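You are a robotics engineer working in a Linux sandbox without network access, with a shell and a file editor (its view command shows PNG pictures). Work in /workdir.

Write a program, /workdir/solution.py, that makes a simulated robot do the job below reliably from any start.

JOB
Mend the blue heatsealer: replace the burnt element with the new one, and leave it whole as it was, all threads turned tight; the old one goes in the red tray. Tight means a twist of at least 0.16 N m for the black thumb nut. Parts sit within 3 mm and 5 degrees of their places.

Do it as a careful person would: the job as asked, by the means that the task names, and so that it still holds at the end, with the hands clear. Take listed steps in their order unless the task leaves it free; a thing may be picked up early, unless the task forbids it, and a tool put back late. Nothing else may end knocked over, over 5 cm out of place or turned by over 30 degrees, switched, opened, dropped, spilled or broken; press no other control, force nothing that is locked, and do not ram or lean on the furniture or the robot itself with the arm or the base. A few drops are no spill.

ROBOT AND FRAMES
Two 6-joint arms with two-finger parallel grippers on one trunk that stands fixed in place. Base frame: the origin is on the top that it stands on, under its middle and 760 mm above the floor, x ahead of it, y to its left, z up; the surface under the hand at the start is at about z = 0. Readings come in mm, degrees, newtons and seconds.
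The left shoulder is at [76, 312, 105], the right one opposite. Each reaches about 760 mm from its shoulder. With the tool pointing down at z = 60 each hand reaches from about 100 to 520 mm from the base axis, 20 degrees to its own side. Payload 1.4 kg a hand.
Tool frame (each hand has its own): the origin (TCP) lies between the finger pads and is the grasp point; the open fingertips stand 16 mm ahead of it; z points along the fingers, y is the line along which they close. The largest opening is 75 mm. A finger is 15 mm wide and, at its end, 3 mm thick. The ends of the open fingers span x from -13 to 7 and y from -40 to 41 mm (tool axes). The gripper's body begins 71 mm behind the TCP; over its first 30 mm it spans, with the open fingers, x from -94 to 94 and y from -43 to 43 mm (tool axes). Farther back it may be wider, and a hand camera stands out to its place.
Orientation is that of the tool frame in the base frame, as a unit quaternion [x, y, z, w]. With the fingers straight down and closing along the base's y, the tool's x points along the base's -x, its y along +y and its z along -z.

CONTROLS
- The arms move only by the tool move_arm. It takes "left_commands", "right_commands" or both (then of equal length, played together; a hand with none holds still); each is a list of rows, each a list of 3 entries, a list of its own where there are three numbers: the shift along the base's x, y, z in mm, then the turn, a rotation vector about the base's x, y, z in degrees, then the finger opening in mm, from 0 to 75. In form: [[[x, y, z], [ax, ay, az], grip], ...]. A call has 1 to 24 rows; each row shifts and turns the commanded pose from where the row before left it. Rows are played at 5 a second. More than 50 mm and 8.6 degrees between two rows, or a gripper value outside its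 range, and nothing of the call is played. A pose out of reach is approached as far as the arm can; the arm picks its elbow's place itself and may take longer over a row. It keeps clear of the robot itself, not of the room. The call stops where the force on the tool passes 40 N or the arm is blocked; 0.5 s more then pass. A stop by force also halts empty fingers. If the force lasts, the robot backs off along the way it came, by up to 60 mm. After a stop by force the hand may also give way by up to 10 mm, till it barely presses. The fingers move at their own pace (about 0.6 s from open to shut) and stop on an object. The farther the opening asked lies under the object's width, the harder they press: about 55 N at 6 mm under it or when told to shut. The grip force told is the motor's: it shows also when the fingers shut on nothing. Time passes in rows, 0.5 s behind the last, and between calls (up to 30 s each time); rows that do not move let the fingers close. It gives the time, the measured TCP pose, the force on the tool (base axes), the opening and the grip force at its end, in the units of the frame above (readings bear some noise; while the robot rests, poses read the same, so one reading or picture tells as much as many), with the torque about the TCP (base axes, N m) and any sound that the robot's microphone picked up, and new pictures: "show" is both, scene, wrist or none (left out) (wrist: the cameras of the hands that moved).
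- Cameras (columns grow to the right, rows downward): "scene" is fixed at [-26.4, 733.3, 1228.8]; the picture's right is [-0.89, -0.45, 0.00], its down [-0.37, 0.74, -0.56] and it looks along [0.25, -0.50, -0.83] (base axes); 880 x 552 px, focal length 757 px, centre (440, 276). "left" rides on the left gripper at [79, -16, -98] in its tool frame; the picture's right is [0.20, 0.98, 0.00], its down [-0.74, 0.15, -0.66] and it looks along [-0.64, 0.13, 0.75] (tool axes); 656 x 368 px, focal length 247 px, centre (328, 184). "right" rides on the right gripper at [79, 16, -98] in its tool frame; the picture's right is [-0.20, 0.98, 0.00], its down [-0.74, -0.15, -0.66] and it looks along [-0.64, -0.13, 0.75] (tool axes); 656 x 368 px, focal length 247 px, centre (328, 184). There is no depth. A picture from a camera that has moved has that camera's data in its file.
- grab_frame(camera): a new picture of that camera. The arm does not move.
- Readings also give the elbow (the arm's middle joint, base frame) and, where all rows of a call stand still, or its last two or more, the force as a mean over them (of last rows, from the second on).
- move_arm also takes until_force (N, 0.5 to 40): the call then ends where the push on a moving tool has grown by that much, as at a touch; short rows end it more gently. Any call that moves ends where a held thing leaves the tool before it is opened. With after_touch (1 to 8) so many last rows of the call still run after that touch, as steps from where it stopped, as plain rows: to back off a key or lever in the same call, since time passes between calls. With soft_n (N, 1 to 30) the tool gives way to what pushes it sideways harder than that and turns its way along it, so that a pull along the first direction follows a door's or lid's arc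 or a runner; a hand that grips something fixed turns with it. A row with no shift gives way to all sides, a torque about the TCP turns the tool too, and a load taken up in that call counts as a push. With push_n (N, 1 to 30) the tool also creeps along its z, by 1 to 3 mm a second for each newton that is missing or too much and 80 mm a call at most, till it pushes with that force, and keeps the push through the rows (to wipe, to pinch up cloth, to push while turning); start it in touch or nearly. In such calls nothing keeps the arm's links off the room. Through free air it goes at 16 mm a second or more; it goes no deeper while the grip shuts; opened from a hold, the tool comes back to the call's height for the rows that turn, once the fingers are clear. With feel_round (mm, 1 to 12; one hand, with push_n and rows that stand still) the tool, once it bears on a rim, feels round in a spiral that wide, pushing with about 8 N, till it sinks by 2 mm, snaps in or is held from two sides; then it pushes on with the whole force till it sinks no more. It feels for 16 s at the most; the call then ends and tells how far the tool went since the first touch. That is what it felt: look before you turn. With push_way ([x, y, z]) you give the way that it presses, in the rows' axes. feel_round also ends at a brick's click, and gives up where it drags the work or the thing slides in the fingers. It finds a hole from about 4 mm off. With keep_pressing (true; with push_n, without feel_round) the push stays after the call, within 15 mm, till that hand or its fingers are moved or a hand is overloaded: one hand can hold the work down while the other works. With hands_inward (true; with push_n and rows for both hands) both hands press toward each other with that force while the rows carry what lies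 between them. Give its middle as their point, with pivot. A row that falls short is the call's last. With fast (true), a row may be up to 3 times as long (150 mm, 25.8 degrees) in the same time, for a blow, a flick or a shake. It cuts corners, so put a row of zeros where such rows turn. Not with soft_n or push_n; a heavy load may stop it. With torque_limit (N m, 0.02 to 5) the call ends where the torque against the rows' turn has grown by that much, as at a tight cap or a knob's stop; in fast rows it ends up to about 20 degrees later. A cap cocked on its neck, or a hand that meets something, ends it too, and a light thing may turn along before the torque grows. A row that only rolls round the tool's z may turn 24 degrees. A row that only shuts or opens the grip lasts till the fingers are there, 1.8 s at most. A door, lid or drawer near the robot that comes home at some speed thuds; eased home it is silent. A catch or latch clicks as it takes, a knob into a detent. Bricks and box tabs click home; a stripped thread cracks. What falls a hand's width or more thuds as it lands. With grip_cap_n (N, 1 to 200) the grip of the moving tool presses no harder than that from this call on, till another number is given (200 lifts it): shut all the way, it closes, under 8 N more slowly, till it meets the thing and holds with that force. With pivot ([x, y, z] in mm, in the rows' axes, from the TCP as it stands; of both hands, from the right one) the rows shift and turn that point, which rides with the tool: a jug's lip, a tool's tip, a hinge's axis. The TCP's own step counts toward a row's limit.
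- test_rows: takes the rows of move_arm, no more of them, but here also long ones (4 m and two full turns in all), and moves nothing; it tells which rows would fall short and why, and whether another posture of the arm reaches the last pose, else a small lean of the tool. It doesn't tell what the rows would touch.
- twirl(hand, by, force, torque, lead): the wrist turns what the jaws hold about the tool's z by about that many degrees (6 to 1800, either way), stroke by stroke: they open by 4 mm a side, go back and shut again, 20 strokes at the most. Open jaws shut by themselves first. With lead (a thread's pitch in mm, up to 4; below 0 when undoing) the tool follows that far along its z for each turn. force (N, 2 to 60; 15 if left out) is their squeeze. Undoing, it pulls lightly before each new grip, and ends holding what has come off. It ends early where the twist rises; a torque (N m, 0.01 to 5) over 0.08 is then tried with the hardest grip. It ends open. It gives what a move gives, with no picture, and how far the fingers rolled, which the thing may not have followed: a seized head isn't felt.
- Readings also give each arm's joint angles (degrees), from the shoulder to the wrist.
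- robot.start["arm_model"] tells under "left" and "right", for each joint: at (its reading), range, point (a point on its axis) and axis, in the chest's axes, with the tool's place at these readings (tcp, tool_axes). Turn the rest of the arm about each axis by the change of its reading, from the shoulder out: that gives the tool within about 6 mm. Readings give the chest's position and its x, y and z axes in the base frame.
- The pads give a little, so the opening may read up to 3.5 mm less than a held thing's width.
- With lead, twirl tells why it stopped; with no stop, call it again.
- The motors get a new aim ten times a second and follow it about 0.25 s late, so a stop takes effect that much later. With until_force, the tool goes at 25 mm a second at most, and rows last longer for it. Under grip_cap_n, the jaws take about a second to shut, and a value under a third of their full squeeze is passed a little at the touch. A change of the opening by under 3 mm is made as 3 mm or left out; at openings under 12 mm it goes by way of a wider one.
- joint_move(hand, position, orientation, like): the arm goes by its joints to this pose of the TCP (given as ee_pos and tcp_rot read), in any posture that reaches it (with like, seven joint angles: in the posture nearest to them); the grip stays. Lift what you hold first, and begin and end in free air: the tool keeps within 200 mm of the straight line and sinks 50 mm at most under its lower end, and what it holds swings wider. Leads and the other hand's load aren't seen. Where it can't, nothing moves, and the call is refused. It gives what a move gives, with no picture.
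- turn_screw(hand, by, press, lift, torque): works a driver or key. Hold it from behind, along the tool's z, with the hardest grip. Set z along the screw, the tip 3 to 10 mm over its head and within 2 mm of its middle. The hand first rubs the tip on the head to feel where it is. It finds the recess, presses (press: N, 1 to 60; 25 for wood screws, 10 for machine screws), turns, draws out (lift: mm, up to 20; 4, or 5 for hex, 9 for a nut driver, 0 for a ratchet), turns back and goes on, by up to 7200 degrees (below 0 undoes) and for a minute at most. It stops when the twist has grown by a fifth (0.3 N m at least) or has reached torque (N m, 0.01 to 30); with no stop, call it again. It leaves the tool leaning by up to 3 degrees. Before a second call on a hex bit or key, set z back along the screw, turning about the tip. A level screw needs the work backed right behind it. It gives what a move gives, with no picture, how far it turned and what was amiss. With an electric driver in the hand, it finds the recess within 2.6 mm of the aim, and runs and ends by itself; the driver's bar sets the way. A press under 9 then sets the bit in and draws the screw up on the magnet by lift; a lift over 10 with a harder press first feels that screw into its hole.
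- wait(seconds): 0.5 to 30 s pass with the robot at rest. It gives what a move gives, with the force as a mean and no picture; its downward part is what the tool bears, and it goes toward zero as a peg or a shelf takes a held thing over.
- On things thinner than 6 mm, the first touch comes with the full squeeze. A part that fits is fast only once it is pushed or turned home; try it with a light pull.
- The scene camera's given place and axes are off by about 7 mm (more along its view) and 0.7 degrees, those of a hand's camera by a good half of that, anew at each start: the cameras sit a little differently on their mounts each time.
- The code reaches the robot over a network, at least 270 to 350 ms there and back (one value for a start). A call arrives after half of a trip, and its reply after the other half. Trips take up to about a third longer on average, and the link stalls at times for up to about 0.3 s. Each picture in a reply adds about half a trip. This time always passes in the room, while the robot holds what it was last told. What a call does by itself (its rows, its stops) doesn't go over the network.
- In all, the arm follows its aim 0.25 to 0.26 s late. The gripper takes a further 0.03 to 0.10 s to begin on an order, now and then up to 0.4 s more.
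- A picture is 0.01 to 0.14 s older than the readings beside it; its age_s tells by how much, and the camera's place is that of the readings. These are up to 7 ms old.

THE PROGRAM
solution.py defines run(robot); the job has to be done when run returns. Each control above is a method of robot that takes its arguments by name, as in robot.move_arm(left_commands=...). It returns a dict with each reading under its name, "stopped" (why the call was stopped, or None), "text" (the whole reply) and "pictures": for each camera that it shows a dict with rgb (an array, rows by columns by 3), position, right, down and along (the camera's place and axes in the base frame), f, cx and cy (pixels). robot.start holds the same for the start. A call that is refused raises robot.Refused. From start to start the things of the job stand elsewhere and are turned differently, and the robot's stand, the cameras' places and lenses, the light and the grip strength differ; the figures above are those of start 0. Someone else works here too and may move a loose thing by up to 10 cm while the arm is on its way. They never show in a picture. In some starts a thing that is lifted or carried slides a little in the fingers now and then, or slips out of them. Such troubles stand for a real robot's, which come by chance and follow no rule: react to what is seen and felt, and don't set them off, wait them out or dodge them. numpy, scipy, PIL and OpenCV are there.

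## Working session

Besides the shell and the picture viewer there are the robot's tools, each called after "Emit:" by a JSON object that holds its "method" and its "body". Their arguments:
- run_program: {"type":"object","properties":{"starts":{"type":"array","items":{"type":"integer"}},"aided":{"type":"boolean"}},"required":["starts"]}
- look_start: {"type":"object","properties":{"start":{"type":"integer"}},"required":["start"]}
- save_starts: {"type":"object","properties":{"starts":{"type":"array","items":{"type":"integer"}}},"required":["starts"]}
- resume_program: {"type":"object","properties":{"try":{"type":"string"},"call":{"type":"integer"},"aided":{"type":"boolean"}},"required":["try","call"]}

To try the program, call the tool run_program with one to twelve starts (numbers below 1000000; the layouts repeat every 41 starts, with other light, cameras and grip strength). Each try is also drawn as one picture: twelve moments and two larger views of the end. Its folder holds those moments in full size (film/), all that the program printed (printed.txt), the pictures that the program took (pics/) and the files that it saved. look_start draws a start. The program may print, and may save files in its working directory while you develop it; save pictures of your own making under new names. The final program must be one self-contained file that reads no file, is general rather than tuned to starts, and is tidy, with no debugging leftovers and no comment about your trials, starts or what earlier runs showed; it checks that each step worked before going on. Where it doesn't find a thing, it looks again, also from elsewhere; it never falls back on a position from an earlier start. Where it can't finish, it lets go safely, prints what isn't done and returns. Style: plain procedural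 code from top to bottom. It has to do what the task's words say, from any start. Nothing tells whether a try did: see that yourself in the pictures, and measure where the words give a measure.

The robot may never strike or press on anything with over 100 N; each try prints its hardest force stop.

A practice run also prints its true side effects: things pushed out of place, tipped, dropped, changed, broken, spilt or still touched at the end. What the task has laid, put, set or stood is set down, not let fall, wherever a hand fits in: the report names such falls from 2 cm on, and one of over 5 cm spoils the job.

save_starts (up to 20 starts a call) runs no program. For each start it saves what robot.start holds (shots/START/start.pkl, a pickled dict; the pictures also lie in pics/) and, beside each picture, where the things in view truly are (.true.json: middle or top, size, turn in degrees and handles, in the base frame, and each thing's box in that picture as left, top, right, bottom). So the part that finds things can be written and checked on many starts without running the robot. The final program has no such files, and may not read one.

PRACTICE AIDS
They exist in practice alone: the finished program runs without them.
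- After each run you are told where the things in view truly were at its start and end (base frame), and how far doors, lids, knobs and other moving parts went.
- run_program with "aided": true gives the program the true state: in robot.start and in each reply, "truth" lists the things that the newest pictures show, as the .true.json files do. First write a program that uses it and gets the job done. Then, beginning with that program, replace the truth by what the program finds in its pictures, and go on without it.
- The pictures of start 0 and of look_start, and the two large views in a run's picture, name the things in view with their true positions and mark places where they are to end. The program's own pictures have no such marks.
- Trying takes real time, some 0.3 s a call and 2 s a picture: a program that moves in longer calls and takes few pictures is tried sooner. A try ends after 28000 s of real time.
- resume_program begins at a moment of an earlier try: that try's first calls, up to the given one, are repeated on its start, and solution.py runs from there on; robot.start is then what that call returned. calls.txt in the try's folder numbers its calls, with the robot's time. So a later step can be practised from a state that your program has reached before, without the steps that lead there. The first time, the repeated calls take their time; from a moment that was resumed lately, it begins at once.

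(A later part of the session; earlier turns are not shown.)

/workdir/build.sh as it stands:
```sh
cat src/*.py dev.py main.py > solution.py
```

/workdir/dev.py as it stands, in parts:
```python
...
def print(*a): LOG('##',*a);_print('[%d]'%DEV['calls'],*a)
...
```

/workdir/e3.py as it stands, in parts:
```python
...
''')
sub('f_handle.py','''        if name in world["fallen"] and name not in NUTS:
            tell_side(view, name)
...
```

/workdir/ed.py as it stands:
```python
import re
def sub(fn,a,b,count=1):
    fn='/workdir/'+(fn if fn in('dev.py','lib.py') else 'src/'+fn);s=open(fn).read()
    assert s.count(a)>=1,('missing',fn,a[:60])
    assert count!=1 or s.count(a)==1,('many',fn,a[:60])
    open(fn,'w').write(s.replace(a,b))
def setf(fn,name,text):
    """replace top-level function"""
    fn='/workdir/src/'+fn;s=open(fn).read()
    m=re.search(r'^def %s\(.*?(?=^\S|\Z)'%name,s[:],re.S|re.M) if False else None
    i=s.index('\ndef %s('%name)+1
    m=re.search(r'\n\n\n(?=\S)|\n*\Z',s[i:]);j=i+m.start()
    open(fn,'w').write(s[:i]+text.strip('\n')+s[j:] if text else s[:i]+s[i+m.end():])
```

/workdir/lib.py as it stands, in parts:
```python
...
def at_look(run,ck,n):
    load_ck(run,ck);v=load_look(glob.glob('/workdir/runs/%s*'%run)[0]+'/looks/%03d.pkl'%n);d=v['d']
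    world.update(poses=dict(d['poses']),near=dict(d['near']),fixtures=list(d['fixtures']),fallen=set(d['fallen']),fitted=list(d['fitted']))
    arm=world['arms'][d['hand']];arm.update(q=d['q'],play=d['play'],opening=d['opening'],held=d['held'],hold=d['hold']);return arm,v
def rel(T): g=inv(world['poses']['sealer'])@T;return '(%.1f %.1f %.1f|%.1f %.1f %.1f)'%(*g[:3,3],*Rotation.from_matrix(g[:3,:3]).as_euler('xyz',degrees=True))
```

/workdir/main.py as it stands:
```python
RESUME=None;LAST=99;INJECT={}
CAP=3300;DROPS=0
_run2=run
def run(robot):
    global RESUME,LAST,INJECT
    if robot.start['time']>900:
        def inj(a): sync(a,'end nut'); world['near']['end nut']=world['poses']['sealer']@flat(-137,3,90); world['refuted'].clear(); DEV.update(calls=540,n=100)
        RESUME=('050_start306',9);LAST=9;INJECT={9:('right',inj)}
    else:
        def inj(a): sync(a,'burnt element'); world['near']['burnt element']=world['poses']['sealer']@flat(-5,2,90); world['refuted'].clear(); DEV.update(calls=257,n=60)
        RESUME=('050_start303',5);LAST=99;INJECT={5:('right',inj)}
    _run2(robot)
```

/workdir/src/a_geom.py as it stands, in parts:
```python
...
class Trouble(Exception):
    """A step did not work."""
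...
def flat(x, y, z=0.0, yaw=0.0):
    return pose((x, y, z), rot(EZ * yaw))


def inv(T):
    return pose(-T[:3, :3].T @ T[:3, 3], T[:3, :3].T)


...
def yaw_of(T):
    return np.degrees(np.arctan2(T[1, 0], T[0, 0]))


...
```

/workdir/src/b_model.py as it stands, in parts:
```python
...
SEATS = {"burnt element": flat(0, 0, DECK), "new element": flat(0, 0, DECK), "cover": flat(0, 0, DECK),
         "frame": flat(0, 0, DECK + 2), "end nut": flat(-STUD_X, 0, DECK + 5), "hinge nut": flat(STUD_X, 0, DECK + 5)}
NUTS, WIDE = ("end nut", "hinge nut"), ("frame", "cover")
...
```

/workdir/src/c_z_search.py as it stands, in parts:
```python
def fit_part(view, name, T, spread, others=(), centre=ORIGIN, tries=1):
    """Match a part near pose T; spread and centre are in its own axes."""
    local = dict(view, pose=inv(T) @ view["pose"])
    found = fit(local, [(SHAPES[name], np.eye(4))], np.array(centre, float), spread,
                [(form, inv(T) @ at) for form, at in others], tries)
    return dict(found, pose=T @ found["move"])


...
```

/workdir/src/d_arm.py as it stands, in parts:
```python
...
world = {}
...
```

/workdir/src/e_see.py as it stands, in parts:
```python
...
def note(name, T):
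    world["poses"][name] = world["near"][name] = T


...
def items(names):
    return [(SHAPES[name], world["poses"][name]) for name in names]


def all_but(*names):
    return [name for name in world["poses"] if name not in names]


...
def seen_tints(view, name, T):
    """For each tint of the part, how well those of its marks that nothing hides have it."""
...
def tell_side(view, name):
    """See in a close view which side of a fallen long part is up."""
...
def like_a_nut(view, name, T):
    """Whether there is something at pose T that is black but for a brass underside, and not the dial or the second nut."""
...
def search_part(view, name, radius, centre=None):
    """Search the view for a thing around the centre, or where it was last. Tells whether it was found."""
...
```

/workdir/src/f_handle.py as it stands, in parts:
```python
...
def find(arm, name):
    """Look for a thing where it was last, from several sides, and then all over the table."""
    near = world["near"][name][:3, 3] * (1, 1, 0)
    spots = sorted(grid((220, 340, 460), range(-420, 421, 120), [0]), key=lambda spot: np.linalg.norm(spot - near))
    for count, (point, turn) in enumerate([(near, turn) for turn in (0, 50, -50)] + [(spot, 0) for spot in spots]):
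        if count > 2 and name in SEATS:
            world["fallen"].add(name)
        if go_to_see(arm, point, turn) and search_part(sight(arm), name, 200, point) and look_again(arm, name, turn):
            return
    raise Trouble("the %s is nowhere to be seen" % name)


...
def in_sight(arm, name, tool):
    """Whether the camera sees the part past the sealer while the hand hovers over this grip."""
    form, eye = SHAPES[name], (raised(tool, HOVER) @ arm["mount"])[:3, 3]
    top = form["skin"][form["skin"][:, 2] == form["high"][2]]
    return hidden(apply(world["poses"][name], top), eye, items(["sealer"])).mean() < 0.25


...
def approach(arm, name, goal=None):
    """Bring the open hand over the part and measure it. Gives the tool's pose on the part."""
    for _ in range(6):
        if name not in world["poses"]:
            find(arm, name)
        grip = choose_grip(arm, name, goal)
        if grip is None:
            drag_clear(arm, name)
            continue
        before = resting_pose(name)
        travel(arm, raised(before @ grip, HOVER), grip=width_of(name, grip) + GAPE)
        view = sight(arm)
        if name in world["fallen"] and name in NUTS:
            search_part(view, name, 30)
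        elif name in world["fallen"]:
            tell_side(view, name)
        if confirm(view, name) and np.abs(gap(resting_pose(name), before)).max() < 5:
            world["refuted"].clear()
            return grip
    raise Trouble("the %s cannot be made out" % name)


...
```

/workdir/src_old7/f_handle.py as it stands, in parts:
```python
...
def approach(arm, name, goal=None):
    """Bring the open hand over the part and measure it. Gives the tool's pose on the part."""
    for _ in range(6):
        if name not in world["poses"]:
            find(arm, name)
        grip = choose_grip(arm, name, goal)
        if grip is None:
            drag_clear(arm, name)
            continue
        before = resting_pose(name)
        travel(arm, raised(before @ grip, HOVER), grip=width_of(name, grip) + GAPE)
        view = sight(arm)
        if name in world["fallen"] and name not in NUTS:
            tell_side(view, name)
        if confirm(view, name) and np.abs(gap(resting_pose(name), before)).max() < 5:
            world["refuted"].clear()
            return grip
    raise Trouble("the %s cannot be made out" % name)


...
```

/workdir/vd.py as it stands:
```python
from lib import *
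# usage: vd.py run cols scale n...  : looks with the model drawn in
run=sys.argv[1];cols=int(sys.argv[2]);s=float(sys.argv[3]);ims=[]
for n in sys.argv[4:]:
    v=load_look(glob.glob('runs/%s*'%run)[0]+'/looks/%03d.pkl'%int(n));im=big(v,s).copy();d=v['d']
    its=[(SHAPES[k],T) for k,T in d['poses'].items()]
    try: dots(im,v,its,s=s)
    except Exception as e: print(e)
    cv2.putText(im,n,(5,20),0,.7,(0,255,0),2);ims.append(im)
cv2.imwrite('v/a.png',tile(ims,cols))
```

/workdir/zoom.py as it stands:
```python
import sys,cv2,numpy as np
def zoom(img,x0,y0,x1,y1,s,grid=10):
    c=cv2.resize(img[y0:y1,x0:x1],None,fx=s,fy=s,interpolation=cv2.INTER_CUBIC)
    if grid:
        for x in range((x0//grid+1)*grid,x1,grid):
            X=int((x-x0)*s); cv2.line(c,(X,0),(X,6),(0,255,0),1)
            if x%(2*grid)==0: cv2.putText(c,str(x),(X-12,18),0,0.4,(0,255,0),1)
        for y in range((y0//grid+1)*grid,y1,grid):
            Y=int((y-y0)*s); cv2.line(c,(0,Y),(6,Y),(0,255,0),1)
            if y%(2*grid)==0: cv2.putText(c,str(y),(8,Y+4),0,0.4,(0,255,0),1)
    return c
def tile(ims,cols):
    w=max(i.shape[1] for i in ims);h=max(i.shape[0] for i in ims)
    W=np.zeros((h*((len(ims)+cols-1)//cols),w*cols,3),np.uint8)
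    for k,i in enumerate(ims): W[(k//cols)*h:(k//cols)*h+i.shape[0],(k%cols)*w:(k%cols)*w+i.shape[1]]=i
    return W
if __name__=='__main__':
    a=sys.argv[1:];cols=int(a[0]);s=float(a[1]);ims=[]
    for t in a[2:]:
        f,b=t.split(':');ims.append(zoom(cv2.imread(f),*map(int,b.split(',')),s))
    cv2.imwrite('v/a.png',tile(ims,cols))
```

```bash
cd /workdir; grep -v "swing\|creep\|sealer sp" runs/051_start306/log.txt | sed -n 1,75p | sed 's/(\[304.0, 224.0, 8.0\], -91.0, 0), //' | cut -c1-190
```

```text
[540|1039] == checkpoint 9 call 540 look 100
[540|1039] ===== screw the end nut on
[540|1039]   span -57 123
[542|1042]     SEARCH end nut (-253.1 3.0 17.1|179.5 -1.7 14.5) [([397.0, -215.0, 8.0], -3.0, 180)] {4s cpu}
[544|1050]     SEARCH end nut (-253.5 1.6 15.4|179.9 -0.4 6.3) [([397.0, -215.0, 8.0], -3.0, 180)] {4s cpu}
[544|1050]   grip end nut x 4 pitch 170 at (-253.5 1.6 15.4|179.9 -0.4 3.9) {4s cpu}
[546|1062]     SEARCH end nut (-252.9 3.1 15.2|179.0 1.7 -99.7) [([397.0, -215.0, 8.0], -3.0, 180)] {4s cpu}
[546|1062]     check end nut True 0.85 n63 (-252.8 3.1 15.3|179.0 1.5 -99.7) [([397.0, -215.0, 8.0], -3.0, 180)]
[546|1062]   grip end nut x 4 pitch 169 at (-252.8 3.1 15.3|178.6 -1.2 164.0) {4s cpu}
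[546|1062]   plan 4
[549|1080]     SEARCH end nut None [([397.0, -215.0, 8.0], -3.0, 180)] {5s cpu}
[549|1080]     check end nut False 0.64 n37 (-253.5 3.4 15.4|178.6 -0.8 164.0) [([397.0, -215.0, 8.0], -3.0, 180)]
[549|1080]     check end nut False 0.81 n45 (-256.7 4.2 19.6|179.1 1.0 164.1) [([397.0, -215.0, 8.0], -3.0, 180)]
[549|1080]     SEARCH end nut (-301.8 -18.0 9.8|97.8 5.2 -86.5) [([397.0, -215.0, 8.0], -3.0, 180)] {4s cpu}
[549|1080]   no grip
[549|1080] ## trouble: the right hand cannot get at the end nut
[551|1094]   span -57 123
[553|1098]     SEARCH end nut (-254.0 3.8 18.2|179.6 1.0 171.6) [([397.0, -215.0, 8.0], -3.0, 180)] {4s cpu}
[555|1105]     SEARCH end nut (-254.0 0.5 13.3|-179.5 4.2 -161.6) [([397.0, -215.0, 8.0], -3.0, 180)] {4s cpu}
[555|1105]   grip end nut x 4 pitch 166 at (-254.0 0.5 13.3|-179.4 -4.2 3.8) {5s cpu}
[557|1118]     SEARCH end nut (-250.3 2.6 19.1|176.2 0.1 -137.9) [([397.0, -215.0, 8.0], -3.0, 180)] {5s cpu}
[557|1118]     check end nut True 0.88 n67 (-250.4 2.7 19.0|176.2 0.0 -137.9) [([397.0, -215.0, 8.0], -3.0, 180)]
[557|1118]   grip end nut x 10 pitch 135 at (-250.4 2.7 19.0|-176.2 -0.2 44.4) {4s cpu}
[557|1118]   plan 4
[559|1133]     SEARCH end nut (-251.8 4.4 15.7|-178.8 0.7 16.2) [([397.0, -215.0, 8.0], -3.0, 180)] {5s cpu}
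[559|1133]     check end nut True 0.94 n75 (-251.7 4.4 15.7|-178.7 0.8 16.2) [([397.0, -215.0, 8.0], -3.0, 180)]
[559|1133]   grip end nut x 4 pitch 169 at (-251.7 4.4 15.7|179.3 -1.3 164.3) {5s cpu}
[559|1133]   plan 4
[561|1150]     SEARCH end nut None [([397.0, -215.0, 8.0], -3.0, 180)] {4s cpu}
[561|1150]     check end nut False 0.61 n34 (-253.1 3.5 15.6|179.5 -1.2 164.3) [([397.0, -215.0, 8.0], -3.0, 180)]
[561|1150]     check end nut False 0.83 n45 (-256.3 4.5 19.5|-179.8 0.5 164.3) [([397.0, -215.0, 8.0], -3.0, 180)]
[561|1150]     SEARCH end nut (-160.3 -13.0 4.7|31.5 -0.3 92.9) [([397.0, -215.0, 8.0], -3.0, 180)] {4s cpu}
[561|1150]   grip end nut x 11 pitch 51 at (-160.3 -13.0 4.7|0.0 -31.5 -177.5)
[561|1150]   plan 4
[564|1168]     SEARCH end nut None [([397.0, -215.0, 8.0], -3.0, 180)] {4s cpu}
[564|1168]     check end nut False 0.02 n1 (-159.9 -12.9 4.6|0.0 -31.5 -177.5) [([397.0, -215.0, 8.0], -3.0, 180)]
[564|1168]     check end nut False 0.59 n10 (-132.2 -31.0 -7.6|-1.0 -32.9 -177.5) [([397.0, -215.0, 8.0], -3.0, 180)]
[564|1168]     SEARCH end nut None [([397.0, -215.0, 8.0], -3.0, 180)] {4s cpu}
[564|1168]   plan 4
[566|1184]     SEARCH end nut None [([397.0, -215.0, 8.0], -3.0, 180)] {4s cpu}
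[568|1192]     SEARCH end nut None [([397.0, -215.0, 8.0], -3.0, 180)] {4s cpu}
[570|1201]     SEARCH end nut (-319.3 77.4 8.8|104.6 -3.7 -179.9) [([397.0, -215.0, 8.0], -3.0, 180)] {4s cpu}
[572|1209]     SEARCH end nut None [([397.0, -215.0, 8.0], -3.0, 180)] {4s cpu}
[574|1217]     SEARCH end nut None [([397.0, -215.0, 8.0], -3.0, 180)] {4s cpu}
[576|1226]     SEARCH end nut None [([397.0, -215.0, 8.0], -3.0, 180)] {3s cpu}
[578|1233]     SEARCH end nut None [([397.0, -215.0, 8.0], -3.0, 180)] {4s cpu}
[580|1240]     SEARCH end nut None [([397.0, -215.0, 8.0], -3.0, 180)] {4s cpu}
[582|1247]     SEARCH end nut None [([397.0, -215.0, 8.0], -3.0, 180)] {4s cpu}
[584|1255]     SEARCH end nut None [([397.0, -215.0, 8.0], -3.0, 180)]
[586|1262]     SEARCH end nut (-300.4 -26.6 13.3|93.2 -2.9 -94.6) [([397.0, -215.0, 8.0], -3.0, 180)] {4s cpu}
[588|1269]     SEARCH end nut None [([397.0, -215.0, 8.0], -3.0, 180)] {4s cpu}
[590|1278]     SEARCH end nut (-323.5 -29.3 11.4|60.6 13.7 75.9) [([397.0, -215.0, 8.0], -3.0, 180)] {3s cpu}
[592|1286]     SEARCH end nut None [([397.0, -215.0, 8.0], -3.0, 180)] {3s cpu}
[594|1294]     SEARCH end nut None [([397.0, -215.0, 8.0], -3.0, 180)] {4s cpu}
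[596|1302]     SEARCH end nut None [([397.0, -215.0, 8.0], -3.0, 180)] {4s cpu}
[598|1308]     SEARCH end nut None [([397.0, -215.0, 8.0], -3.0, 180)] {3s cpu}
[600|1315]     SEARCH end nut None [([397.0, -215.0, 8.0], -3.0, 180)] {3s cpu}
[602|1323]     SEARCH end nut None [([397.0, -215.0, 8.0], -3.0, 180)] {3s cpu}
[604|1332]     SEARCH end nut None [([397.0, -215.0, 8.0], -3.0, 180)] {4s cpu}
[606|1342]     SEARCH end nut (-286.8 -192.6 -0.6|33.3 7.6 -10.5) [([397.0, -215.0, 8.0], -3.0, 180)] {4s cpu}
[608|1350]     SEARCH end nut None [([397.0, -215.0, 8.0], -3.0, 180)] {4s cpu}
[610|1358]     SEARCH end nut None [([397.0, -215.0, 8.0], -3.0, 180)] {4s cpu}
[610|1358]   plan 4
[612|1370]     SEARCH end nut None [([397.0, -215.0, 8.0], -3.0, 180)] {4s cpu}
[614|1380]     SEARCH end nut (-321.8 -33.3 7.3|75.3 0.5 90.4) [([397.0, -215.0, 8.0], -3.0, 180)] {4s cpu}
[616|1387]     SEARCH end nut (-303.2 -25.6 3.2|59.7 8.0 -91.9) [([397.0, -215.0, 8.0], -3.0, 180)] {4s cpu}
[618|1396]     SEARCH end nut None [([397.0, -215.0, 8.0], -3.0, 180)] {3s cpu}
[620|1405]     SEARCH end nut None [([397.0, -215.0, 8.0], -3.0, 180)] {3s cpu}
[622|1415]     SEARCH end nut None [([397.0, -215.0, 8.0], -3.0, 180)] {4s cpu}
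[624|1426]     SEARCH end nut None [([397.0, -215.0, 8.0], -3.0, 180)] {3s cpu}
[626|1432]     SEARCH end nut None [([397.0, -215.0, 8.0], -3.0, 180)] {3s cpu}
[626|1432] ## trouble: the end nut is nowhere to be seen
[626|1432]   span -57 123
[628|1442]     SEARCH end nut None [([397.0, -215.0, 8.0], -3.0, 180)] {4s cpu}
[630|1450]     SEARCH end nut None [([397.0, -215.0, 8.0], -3.0, 180)] {3s cpu}
```

View /workdir/runs/051_start306/film.png

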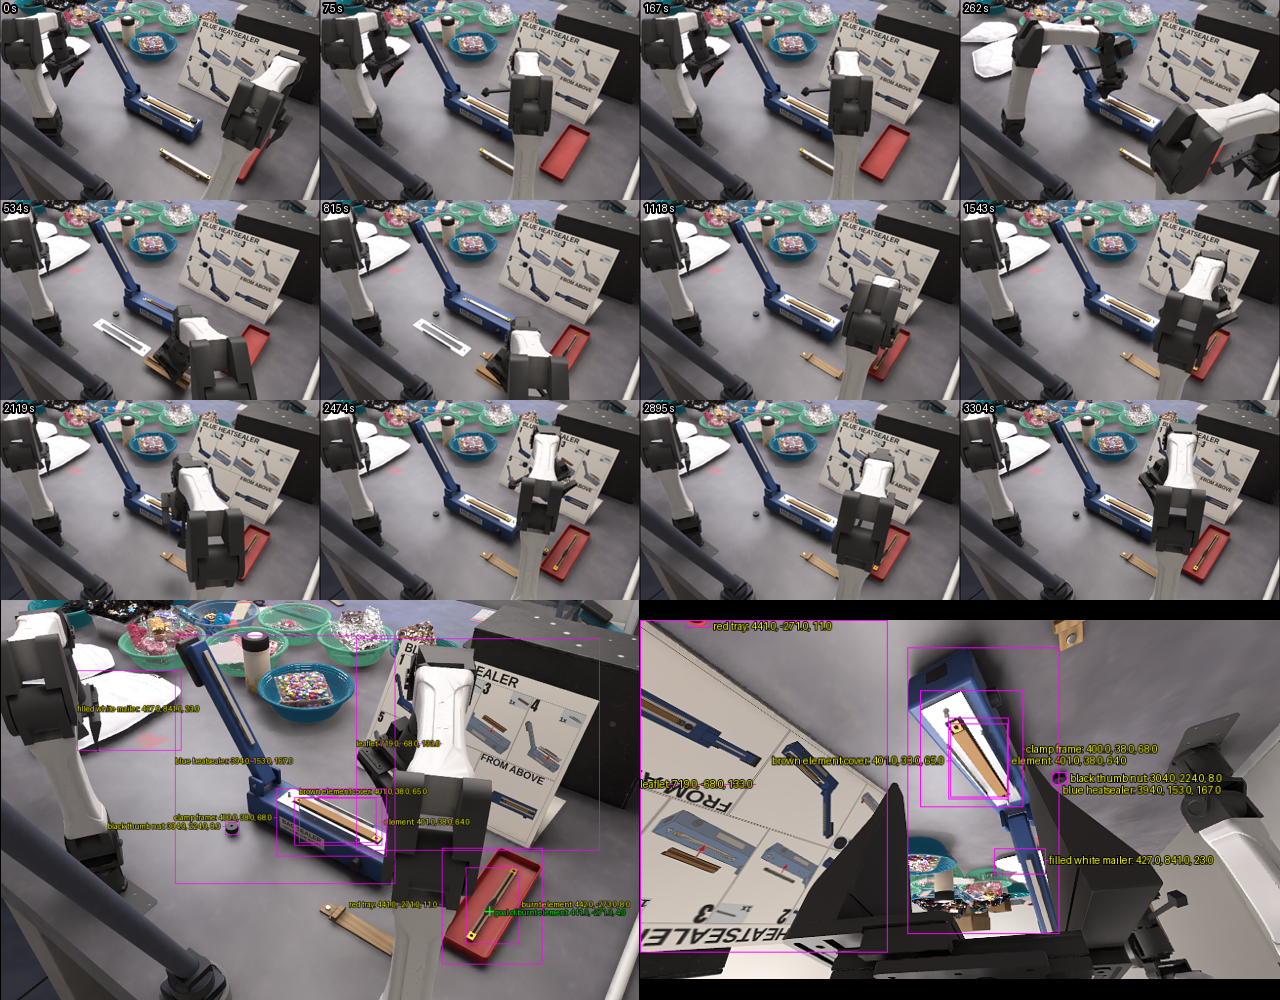

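```bash
cd /workdir && grep "look" runs/051_start306/log.txt | head -12 | cut -c1-100; python vd.py 051_start306 2 1 103 104 108 109; cat > t75.py <<'E'
from lib import *
for n in (103,104,107,108,109):
    arm,v=at_look('051_start306','9',n);name='end nut'
    T=world['poses'][name];f=fit_part(v,name,T,[3,3,1.5,1.5,1.5,1],items(all_but(name)),tries=2)
    print(n,rel(f['pose']),round(f['share'],2),f['count'],{k:(x.mean().round(2),np.percentile(x,80).round(2),np.percentile(x,65).round(2)) for k,x in seen_tints(v,name,f['pose']).items()},like_a_nut(v,name,f['pose']))
E
python t75.py
```

```text
[540|1039] == checkpoint 9 call 540 look 100
[542|1042]   look 101 sealer sp 2.2 [-0.7 -0.4 -0.4  0.1  0.1  0.1] 0.91 n560
[544|1050]   look 102 sealer sp 2.3 [-1.2 -0.8  0.3 -0.   0.3  0.1] 0.91 n147
[546|1062]   look 103 sealer sp 2.7 [0. 0. 0. 0. 0. 0.] 0.00 n0
[549|1080]   look 104 sealer sp 2.2 [-0.4  0.3 -0.4 -0.1  0.   0.1] 0.99 n67
[553|1098]   look 105 sealer sp 2.2 [-1.  -0.8 -0.   0.2 -0.3  0.1] 0.95 n297
[555|1105]   look 106 sealer sp 2.0 [-1.  -0.2  0.9  0.2  0.1  0.1] 0.88 n143
[557|1118]   look 107 sealer sp 2.6 [0. 0. 0. 0. 0. 0.] 0.00 n0
[559|1133]   look 108 sealer sp 2.6 [0. 0. 0. 0. 0. 0.] 0.00 n0
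[561|1150]   look 109 sealer sp 2.0 [-0.3  0.4 -0.5 -0.1  0.  -0. ] 0.99 n67
[564|1168]   look 110 sealer sp 2.7 [-1.1  1.1  0.6  0.   0.2  0.3] 0.86 n156
[566|1184]   look 111 sealer sp 2.0 [-0.5  0.3 -0.4  0.1  0.1 -0.1] 0.94 n592
103 (-252.8 3.2 15.4|-179.9 -0.1 3.9) 0.8 66 {'plain': (np.float32(0.38), np.float32(1.0), np.float32(1.0)), 'black': (np.float32(0.91), np.float32(1.0), np.float32(1.0))} True
104 (-253.2 3.0 15.8|178.7 -1.1 164.0) 0.75 42 {'plain': (np.float32(-0.4), np.float32(1.0), np.float32(-1.0)), 'black': (np.float32(0.44), np.float32(1.0), np.float32(0.78))} False
107 (-254.9 3.0 14.0|-179.1 -4.0 3.8) 0.73 58 {'plain': (np.float32(0.31), np.float32(1.0), np.float32(1.0)), 'black': (np.float32(0.88), np.float32(1.0), np.float32(1.0))} True
108 (-249.8 5.5 16.7|-176.9 -0.1 44.4) 0.81 68 {'plain': (np.float32(0.58), np.float32(1.0), np.float32(1.0)), 'black': (np.float32(0.97), np.float32(1.0), np.float32(1.0))} True
109 (-253.4 4.0 15.5|179.5 -1.2 164.3) 0.63 34 {'plain': (np.float32(-0.23), np.float32(1.0), np.float32(0.3)), 'black': (np.float32(0.51), np.float32(1.0), np.float32(1.0))} False
```

View /workdir/v/a.png

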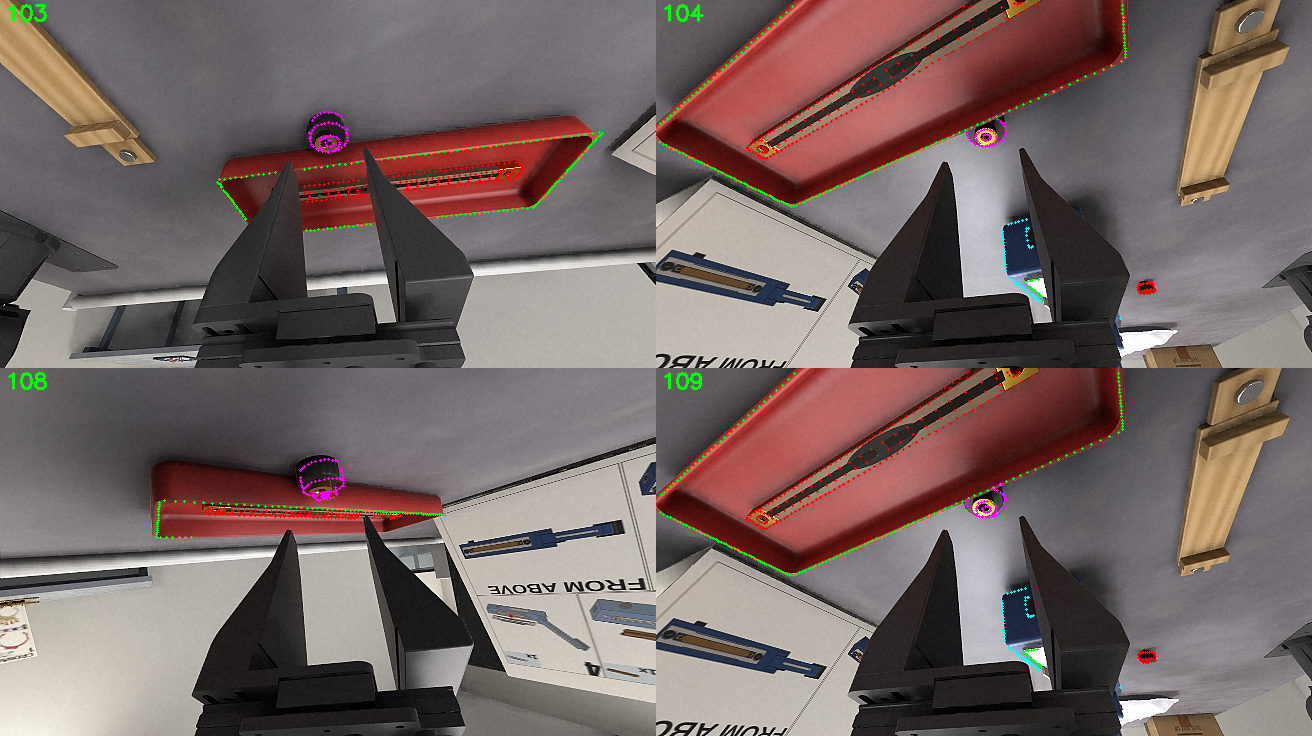

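```bash
cd /workdir && cat > e4.py <<'E'
from ed import *
sub('f_handle.py','''        if name in world["fallen"] and name in NUTS:
            search_part(view, name, 30)
        elif name in world["fallen"]:
            tell_side(view, name)
''','''        if name in world["fallen"] and name not in NUTS:
            tell_side(view, name)
        elif name in world["fallen"] and search_part(view, name, 30):
            T = world["poses"][name]
            note(name, T @ flat(0, 0, 0, yaw_of(inv(T) @ before)))
''')
sub('f_handle.py','''    """Whether the camera sees the part past the sealer while the hand hovers over this grip."""''','''    """Whether the camera sees the part past the sealer and the tray while the hand hovers over this grip."""''')
sub('f_handle.py','''eye, items(["sealer"])).mean() < 0.25''','''eye, items(all_but(*SEATS))).mean() < 0.25''')
sub('f_handle.py','''            return
    raise Trouble("the %s is nowhere to be seen" % name)''','''            return
    world["refuted"].clear()
    raise Trouble("the %s is nowhere to be seen" % name)''')
E
python e4.py; sed -i 's/CAP=3300/CAP=1750/' main.py; sh build.sh
```

```text
(no output)
```

Emit:
{"method": "resume_program", "body": {"try": "050_start306", "call": 540, "aided": true}}

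```text
start 306: the program ran to its end; ended at 1516 s after 210 calls; force stops 0; side effects: none; picture: runs/052_start306/film.png
truly, at the start (base frame, mm): element middle [260.0, -130.0, 18.0], turned -90.0 degrees; brown element cover middle [400.0, 38.0, 65.0], turned -90.0 degrees; clamp frame middle [400.0, 38.0, 68.0], turned -90.0 degrees; black thumb nut middle [400.0, 152.0, 73.0], turned -90.0 degrees; black thumb nut middle [400.0, -76.0, 73.0], turned -90.0 degrees; burnt element middle [400.0, 38.0, 64.0], turned -90.0 degrees; scrap tray top [440.0, -270.0, 4.0], turned 0.0 degrees; red tray middle [440.0, -270.0, 11.0], turned 0.0 degrees; blue heatsealer middle [394.0, 154.0, 167.0], turned -90.0 degrees; leaflet middle [719.0, -68.0, 133.0], turned -93.0 degrees; filled white mailer middle [427.0, 841.0, 23.0], turned 90.0 degrees
truly, at the end (base frame, mm): element middle [401.0, 37.0, 64.0], turned -90.0 degrees; brown element cover middle [401.0, 38.0, 65.0], turned 90.0 degrees; clamp frame middle [401.0, 38.0, 68.0], turned -90.0 degrees; black thumb nut middle [304.0, 224.0, 8.0], turned -91.0 degrees; black thumb nut middle [400.0, -76.0, 73.0], turned 72.0 degrees; burnt element middle [445.0, -278.0, 8.0], turned -179.0 degrees; scrap tray top [444.0, -278.0, 4.0], turned 2.0 degrees; blue heatsealer middle [394.0, 153.0, 167.0], turned -90.0 degrees; red tray middle [444.0, -278.0, 11.0], turned 2.0 degrees; leaflet middle [719.0, -68.0, 133.0], turned -93.0 degrees; filled white mailer middle [427.0, 841.0, 23.0], turned 90.0 degrees
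[544] trouble: the right hand cannot get at the end nut
[568] trouble: the end nut has to be gripped anew
[588] trouble: the end nut cannot be made out
[602] trouble: the fingers missed the end nut
[622] trouble: the fingers missed the end nut
[750] the end nut is tight at a reading of 0.36 N m
[750] ALL DONE
```

Emit:
{"method": "resume_program", "body": {"try": "050_start303", "call": 257, "aided": true}}

```text
start 303: the program ran to its end; ended at 1583 s after 564 calls; force stops 0; side effects: none; picture: runs/053_start303/film.png
truly, at the start (base frame, mm): element middle [210.0, -130.0, 18.0], turned -90.0 degrees; brown element cover middle [350.0, 38.0, 65.0], turned -90.0 degrees; clamp frame middle [350.0, 38.0, 68.0], turned -90.0 degrees; black thumb nut middle [350.0, 152.0, 73.0], turned -90.0 degrees; black thumb nut middle [350.0, -76.0, 73.0], turned -90.0 degrees; burnt element middle [350.0, 38.0, 64.0], turned -90.0 degrees; scrap tray top [390.0, -270.0, 4.0], turned 0.0 degrees; blue heatsealer middle [344.0, 154.0, 167.0], turned -90.0 degrees; red tray middle [390.0, -270.0, 11.0], turned 0.0 degrees; leaflet middle [620.0, 21.0, 133.0], turned -105.0 degrees; bead basin middle [726.0, 406.0, 36.0], turned -84.0 degrees; bag of mixed beads middle [726.0, 406.0, 20.0], turned 90.0 degrees; bag of mixed beads middle [737.0, 424.0, 55.0], turned 140.0 degrees
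truly, at the end (base frame, mm): element middle [350.0, 39.0, 64.0], turned -90.0 degrees; brown element cover middle [350.0, 38.0, 65.0], turned -90.0 degrees; clamp frame middle [350.0, 38.0, 68.0], turned -90.0 degrees; black thumb nut middle [350.0, 152.0, 73.0], turned -90.0 degrees; black thumb nut middle [350.0, -76.0, 73.0], turned -35.0 degrees; burnt element middle [391.0, -274.0, 10.0], turned 180.0 degrees; scrap tray top [390.0, -270.0, 4.0], turned 0.0 degrees; red tray middle [390.0, -270.0, 11.0], turned 0.0 degrees; filled white mailer middle [377.0, 841.0, 23.0], turned 90.0 degrees; blue heatsealer middle [344.0, 154.0, 167.0], turned -90.0 degrees
[381] trouble: the frame slipped out of the fingers
[553] the end nut is tight at a reading of 0.35 N m
[651] trouble: the hinge nut does not sit right
[673] trouble: the hinge nut has to be gripped anew
[695] trouble: the hinge nut has to be gripped anew
[704] trouble: the place for the hinge nut keeps changing
[819] the hinge nut is tight at a reading of 0.35 N m
[821] ALL DONE
```

```bash
cd /workdir; grep -v "swing\|creep\|sealer sp" runs/052_start306/log.txt | sed -n 1,70p | sed 's/(\[304.0, 224.0, 8.0\], -91.0, 0), //' | cut -c1-170; grep -v "swing\|creep\|sealer sp" runs/053_start303/log.txt | sed -n 1,25p | cut -c1-170
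```

```text
[540|1039] == checkpoint 9 call 540 look 100
[540|1039] ===== screw the end nut on
[540|1039]   span -57 123
[542|1042]     SEARCH end nut (-252.7 3.5 17.8|179.4 0.2 -134.5) [([397.0, -215.0, 8.0], -3.0, 180)] {4s cpu}
[544|1050]     SEARCH end nut (-254.2 0.1 12.9|179.5 1.0 -173.6) [([397.0, -215.0, 8.0], -3.0, 180)] {4s cpu}
[544|1050]   no grip
[544|1050] ## trouble: the right hand cannot get at the end nut
[544|1050]   span -57 123
[546|1061]     SEARCH end nut (-253.6 4.1 18.4|-179.0 0.0 -21.9) [([397.0, -215.0, 8.0], -3.0, 180)] {4s cpu}
[548|1068]     SEARCH end nut (-252.7 2.2 16.7|-178.4 4.0 -154.8) [([397.0, -215.0, 8.0], -3.0, 180)] {4s cpu}
[548|1068]   grip end nut x 4 pitch 166 at (-252.7 2.2 16.7|180.0 -4.3 4.0) {3s cpu}
[550|1079]     SEARCH end nut (-250.2 2.6 18.9|-176.5 -0.3 62.2) [([397.0, -215.0, 8.0], -3.0, 180)] {4s cpu}
[550|1079]     check end nut True 0.86 n66 (-250.1 2.6 19.0|-178.0 2.8 4.3) [([397.0, -215.0, 8.0], -3.0, 180)]
[550|1079]   grip end nut x 10 pitch 136 at (-250.1 2.6 19.0|-176.6 0.8 44.4)
[550|1079]   plan 4
[552|1092]     SEARCH end nut (-253.1 3.4 15.3|179.9 2.4 -1.8) [([397.0, -215.0, 8.0], -3.0, 180)] {4s cpu}
[552|1092]     check end nut True 0.88 n72 (-252.9 3.6 15.5|-178.4 1.9 44.5) [([397.0, -215.0, 8.0], -3.0, 180)]
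[554|1098]    TRUTH moved red tray [441.0, -271.0, 11.0] [443.0, -275.0, 11.0] 1.0
[554|1098]     check end nut True 0.93 n63 (-253.2 4.3 15.1|-178.5 1.6 44.5) [([397.0, -215.0, 8.0], -3.0, 180)]
[568|1116]    TRUTH moved red tray [443.0, -275.0, 11.0] [444.0, -278.0, 11.0] 2.0
[568|1116]     held end nut 0.85 n23 (-253.1 6.9 20.0|178.1 1.4 43.7) slid [ 3.1 -0.1  1.5  0.1  0.   0. ] [([397.0, -218.0, 11.0], -3.0, 178)]
[568|1116]   took end nut opening 24.1 {16 calls}
[568|1116] ## trouble: the end nut has to be gripped anew
[570|1131]   carried to (-145.0 90.0 15.0|180.0 -79.2 -173.2) at (-146.1 89.0 43.8|179.2 -79.2 -172.4) {2 calls}
[571|1132]     held end nut 0.81 n22 (-146.2 87.9 42.7|179.2 -79.3 -172.4) slid [-0.7 -0.   0.2 -0.1  0.   0. ] [([313.0, -117.0, 38.0], 179.0, 98)]
[576|1140]     check end nut True 0.66 n30 (-143.5 85.3 17.8|178.9 -80.1 -171.7) [([315.0, -114.0, 13.0], -172.0, 90)]
[576|1140]   released {3 calls}
[576|1140]   span -57 123
[576|1140]   grip end nut x 14 pitch 55 at (-143.5 85.3 17.8|180.0 -80.1 -172.8)
[576|1140]   plan 4
[578|1148]     SEARCH end nut (-147.5 87.7 13.6|86.4 3.3 -74.6) [([315.0, -114.0, 13.0], -172.0, 90)] {4s cpu}
[578|1148]     check end nut True 0.84 n46 (-147.4 87.7 13.7|-23.0 -86.2 38.6) [([315.0, -114.0, 13.0], -172.0, 90)]
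[578|1148]   grip end nut x 9 pitch 41 at (-147.4 87.7 13.7|-0.0 -86.5 15.5)
[580|1156]     SEARCH end nut (-148.6 87.6 15.6|94.9 1.1 -72.6) [([315.0, -114.0, 13.0], -172.0, 90)] {4s cpu}
[580|1156]     check end nut True 0.75 n45 (-148.5 87.6 15.6|178.5 -85.1 -161.4) [([315.0, -114.0, 13.0], -172.0, 90)]
[580|1156]   grip end nut x 11 pitch 50 at (-148.5 87.6 15.6|180.0 -85.1 -162.9)
[582|1163]     SEARCH end nut (-150.6 87.8 15.1|88.9 1.2 -71.0) [([315.0, -114.0, 13.0], -172.0, 90)] {4s cpu}
[582|1163]     check end nut True 0.73 n36 (-150.4 87.9 15.0|-8.6 -88.9 27.6) [([315.0, -114.0, 13.0], -172.0, 90)]
[582|1163]   grip end nut x 10 pitch 44 at (-150.4 87.9 15.0|0.0 -88.9 19.0)
[584|1170]     SEARCH end nut (-154.6 87.6 15.3|78.4 1.9 -68.1) [([315.0, -114.0, 13.0], -172.0, 90)] {4s cpu}
[584|1170]     check end nut True 0.75 n34 (-154.8 87.5 15.4|0.2 -78.3 22.0) [([315.0, -114.0, 13.0], -172.0, 90)]
[584|1170]   grip end nut x 8 pitch 33 at (-154.8 87.5 15.4|0.0 -78.3 22.2)
[586|1177]     SEARCH end nut (-147.6 84.4 14.9|92.7 0.1 -87.1) [([315.0, -114.0, 13.0], -172.0, 90)] {4s cpu}
[586|1177]     check end nut True 0.84 n51 (-147.3 84.6 14.7|-123.2 -85.2 126.1) [([315.0, -114.0, 13.0], -172.0, 90)]
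[586|1177]   grip end nut x 14 pitch 47 at (-147.3 84.6 14.7|-180.0 -87.4 -176.9)
[588|1185]     SEARCH end nut (-146.3 87.8 13.2|86.2 5.7 -74.9) [([315.0, -114.0, 13.0], -172.0, 90)] {4s cpu}
[588|1185]     check end nut True 0.74 n41 (-146.4 87.7 13.4|-8.6 -86.2 24.1) [([315.0, -114.0, 13.0], -172.0, 90)]
[588|1185] ## trouble: the end nut cannot be made out
[590|1192]   span -57 123
[590|1192]   grip end nut x 9 pitch 41 at (-146.4 87.7 13.4|0.0 -86.3 15.4)
[592|1196]     SEARCH end nut (-152.3 85.5 3.3|42.6 5.2 -85.7) [([315.0, -114.0, 13.0], -172.0, 90)] {4s cpu}
[592|1196]     check end nut True 0.85 n45 (-151.9 85.5 3.0|-0.3 -42.4 10.6) [([315.0, -114.0, 13.0], -172.0, 90)]
[592|1196]   grip end nut x -3 pitch 22 at (-151.9 85.5 3.0|-0.0 42.4 -169.9)
[595|1209]     SEARCH end nut (-143.7 85.5 16.1|89.3 0.8 -82.4) [([315.0, -114.0, 13.0], -172.0, 90)] {4s cpu}
[595|1209]     check end nut True 0.82 n40 (-143.7 85.5 16.1|79.5 87.2 -92.9) [([315.0, -114.0, 13.0], -172.0, 90)]
[595|1209]   grip end nut x 14 pitch 45 at (-143.7 85.5 16.1|-0.0 -89.5 7.6)
[595|1209]   plan 4
[598|1223]     SEARCH end nut (-146.7 84.9 14.2|89.8 -2.6 -86.9) [([315.0, -114.0, 13.0], -172.0, 90)] {4s cpu}
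[598|1223]     check end nut True 0.92 n52 (-146.8 85.0 14.3|-131.2 -89.9 134.6) [([315.0, -114.0, 13.0], -172.0, 90)]
[600|1229]     check end nut True 0.81 n39 (-146.9 85.6 14.2|-170.8 -89.8 174.2) [([315.0, -114.0, 13.0], -172.0, 90)]
[602|1233] ## trouble: the fingers missed the end nut
[604|1236]   span -57 123
[604|1236]   grip end nut x -11 pitch 55 at (-146.9 85.6 14.2|-180.0 89.8 3.4)
[606|1244]     SEARCH end nut (-133.4 84.8 10.1|39.5 10.3 -11.6) [([322.0, -95.0, 10.0], -76.0, 41)] {4s cpu}
[606|1244]     check end nut True 0.87 n55 (-133.4 84.7 9.8|0.3 40.8 -88.9) [([322.0, -95.0, 10.0], -76.0, 41)]
[606|1244]   grip end nut x -8 pitch 42 at (-133.4 84.7 9.8|-0.0 40.8 -89.4)
[606|1244]   plan 4
[608|1254]     SEARCH end nut (-132.5 86.2 9.2|41.9 8.4 -14.3) [([322.0, -95.0, 10.0], -76.0, 41)] {4s cpu}
[608|1254]     check end nut True 0.86 n55 (-132.5 86.3 9.3|3.7 42.4 -89.2) [([322.0, -95.0, 10.0], -76.0, 41)]
[610|1261]     check end nut True 0.91 n57 (-133.4 86.5 9.0|3.5 42.3 -89.2) [([322.0, -95.0, 10.0], -76.0, 41)]
[257|582] == checkpoint 5 call 257 look 60
[257|582] ===== put the burnt element in the tray
[259|585]     SEARCH burnt element (-6.6 18.5 65.8|90.3 0.0 -0.6) [([335.0, 32.0, 66.0], -91.0, 90)] {6s cpu}
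[261|595]     SEARCH burnt element (-5.8 18.3 65.7|89.7 0.1 -0.7) [([335.0, 32.0, 66.0], -91.0, 90)] {6s cpu}
[261|595]   grip burnt element x -45 pitch 90 at (-5.8 18.3 65.7|89.7 0.1 -0.7)
[263|606]     side burnt element (-5.7 18.3 65.6|90.1 -0.1 -0.6)
[263|606]     check burnt element True 0.95 n94 (-5.5 18.3 65.4|90.3 -0.2 -0.5) [([335.0, 32.0, 66.0], -91.0, 90)]
[265|609]     check burnt element True 0.92 n114 (-5.8 18.3 65.6|90.2 -0.1 -0.6) [([335.0, 32.0, 66.0], -91.0, 90)]
[270|616]     held burnt element 0.96 n48 (-7.0 17.8 73.6|90.1 0.0 -0.9) slid [-0.1 -0.   0.2  0.  -0.   0.1] [([336.0, 31.0, 73.0], -91.0, 90)]
[270|616]   took burnt element opening 6.5 {7 calls}
[273|630]   carried to (-308.7 -40.6 9.9|90.0 -0.0 -89.8) at (-308.8 -40.0 25.8|89.8 0.3 -89.9) {3 calls}
[274|631]     held burnt element 0.88 n46 (-308.5 -40.2 26.1|90.1 0.2 -89.9) slid [ 0.1  0.3 -0.3  0.2 -0.   0.1] [([390.0, -275.0, 24.0], 180.0, 90)]
[274|631]     SEARCH tray (-307.9 -39.7 0.0|0.0 0.0 -89.9) [([390.0, -270.0, 11.0], 0.0, 0)]
[279|640]     check burnt element True 0.87 n114 (-308.4 -41.1 10.6|90.0 0.2 -90.2) [([391.0, -274.0, 10.0], 180.0, 90)]
[279|640]   released {3 calls}
[280|641]     SEARCH tray (-307.7 -39.0 0.0|0.0 0.0 -89.8) [([390.0, -270.0, 11.0], 0.0, 0)]
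[280|641] == checkpoint 6 call 280 look 68
[280|641] ===== fit the new element
[280|641]   grip new element x -45 pitch 20 at (-168.4 139.8 14.0|-0.5 -0.0 0.1)
[280|641]   plan 4
[282|648]     check new element True 0.91 n141 (-167.9 139.7 13.6|-0.4 0.1 -0.0) [([210.0, -130.0, 18.0], -90.0, 0)]
[284|650]     check new element True 0.93 n174 (-167.8 139.7 13.7|-0.4 -0.1 -0.0) [([210.0, -130.0, 18.0], -90.0, 0)]
[290|658]     held new element 0.90 n91 (-167.5 139.2 23.0|-0.5 -0.3 0.1) slid [-0.  -0.4 -0.4  0.  -0.  -0. ] [([211.0, -130.0, 27.0], -90.0, 1)]
[290|658]   took new element opening 10.8 {8 calls}
[291|665]   carried to (0.0 0.0 78.0|0.0 0.0 0.0) at (1.3 3.2 86.6|0.1 -0.3 0.4) {1 calls}
```

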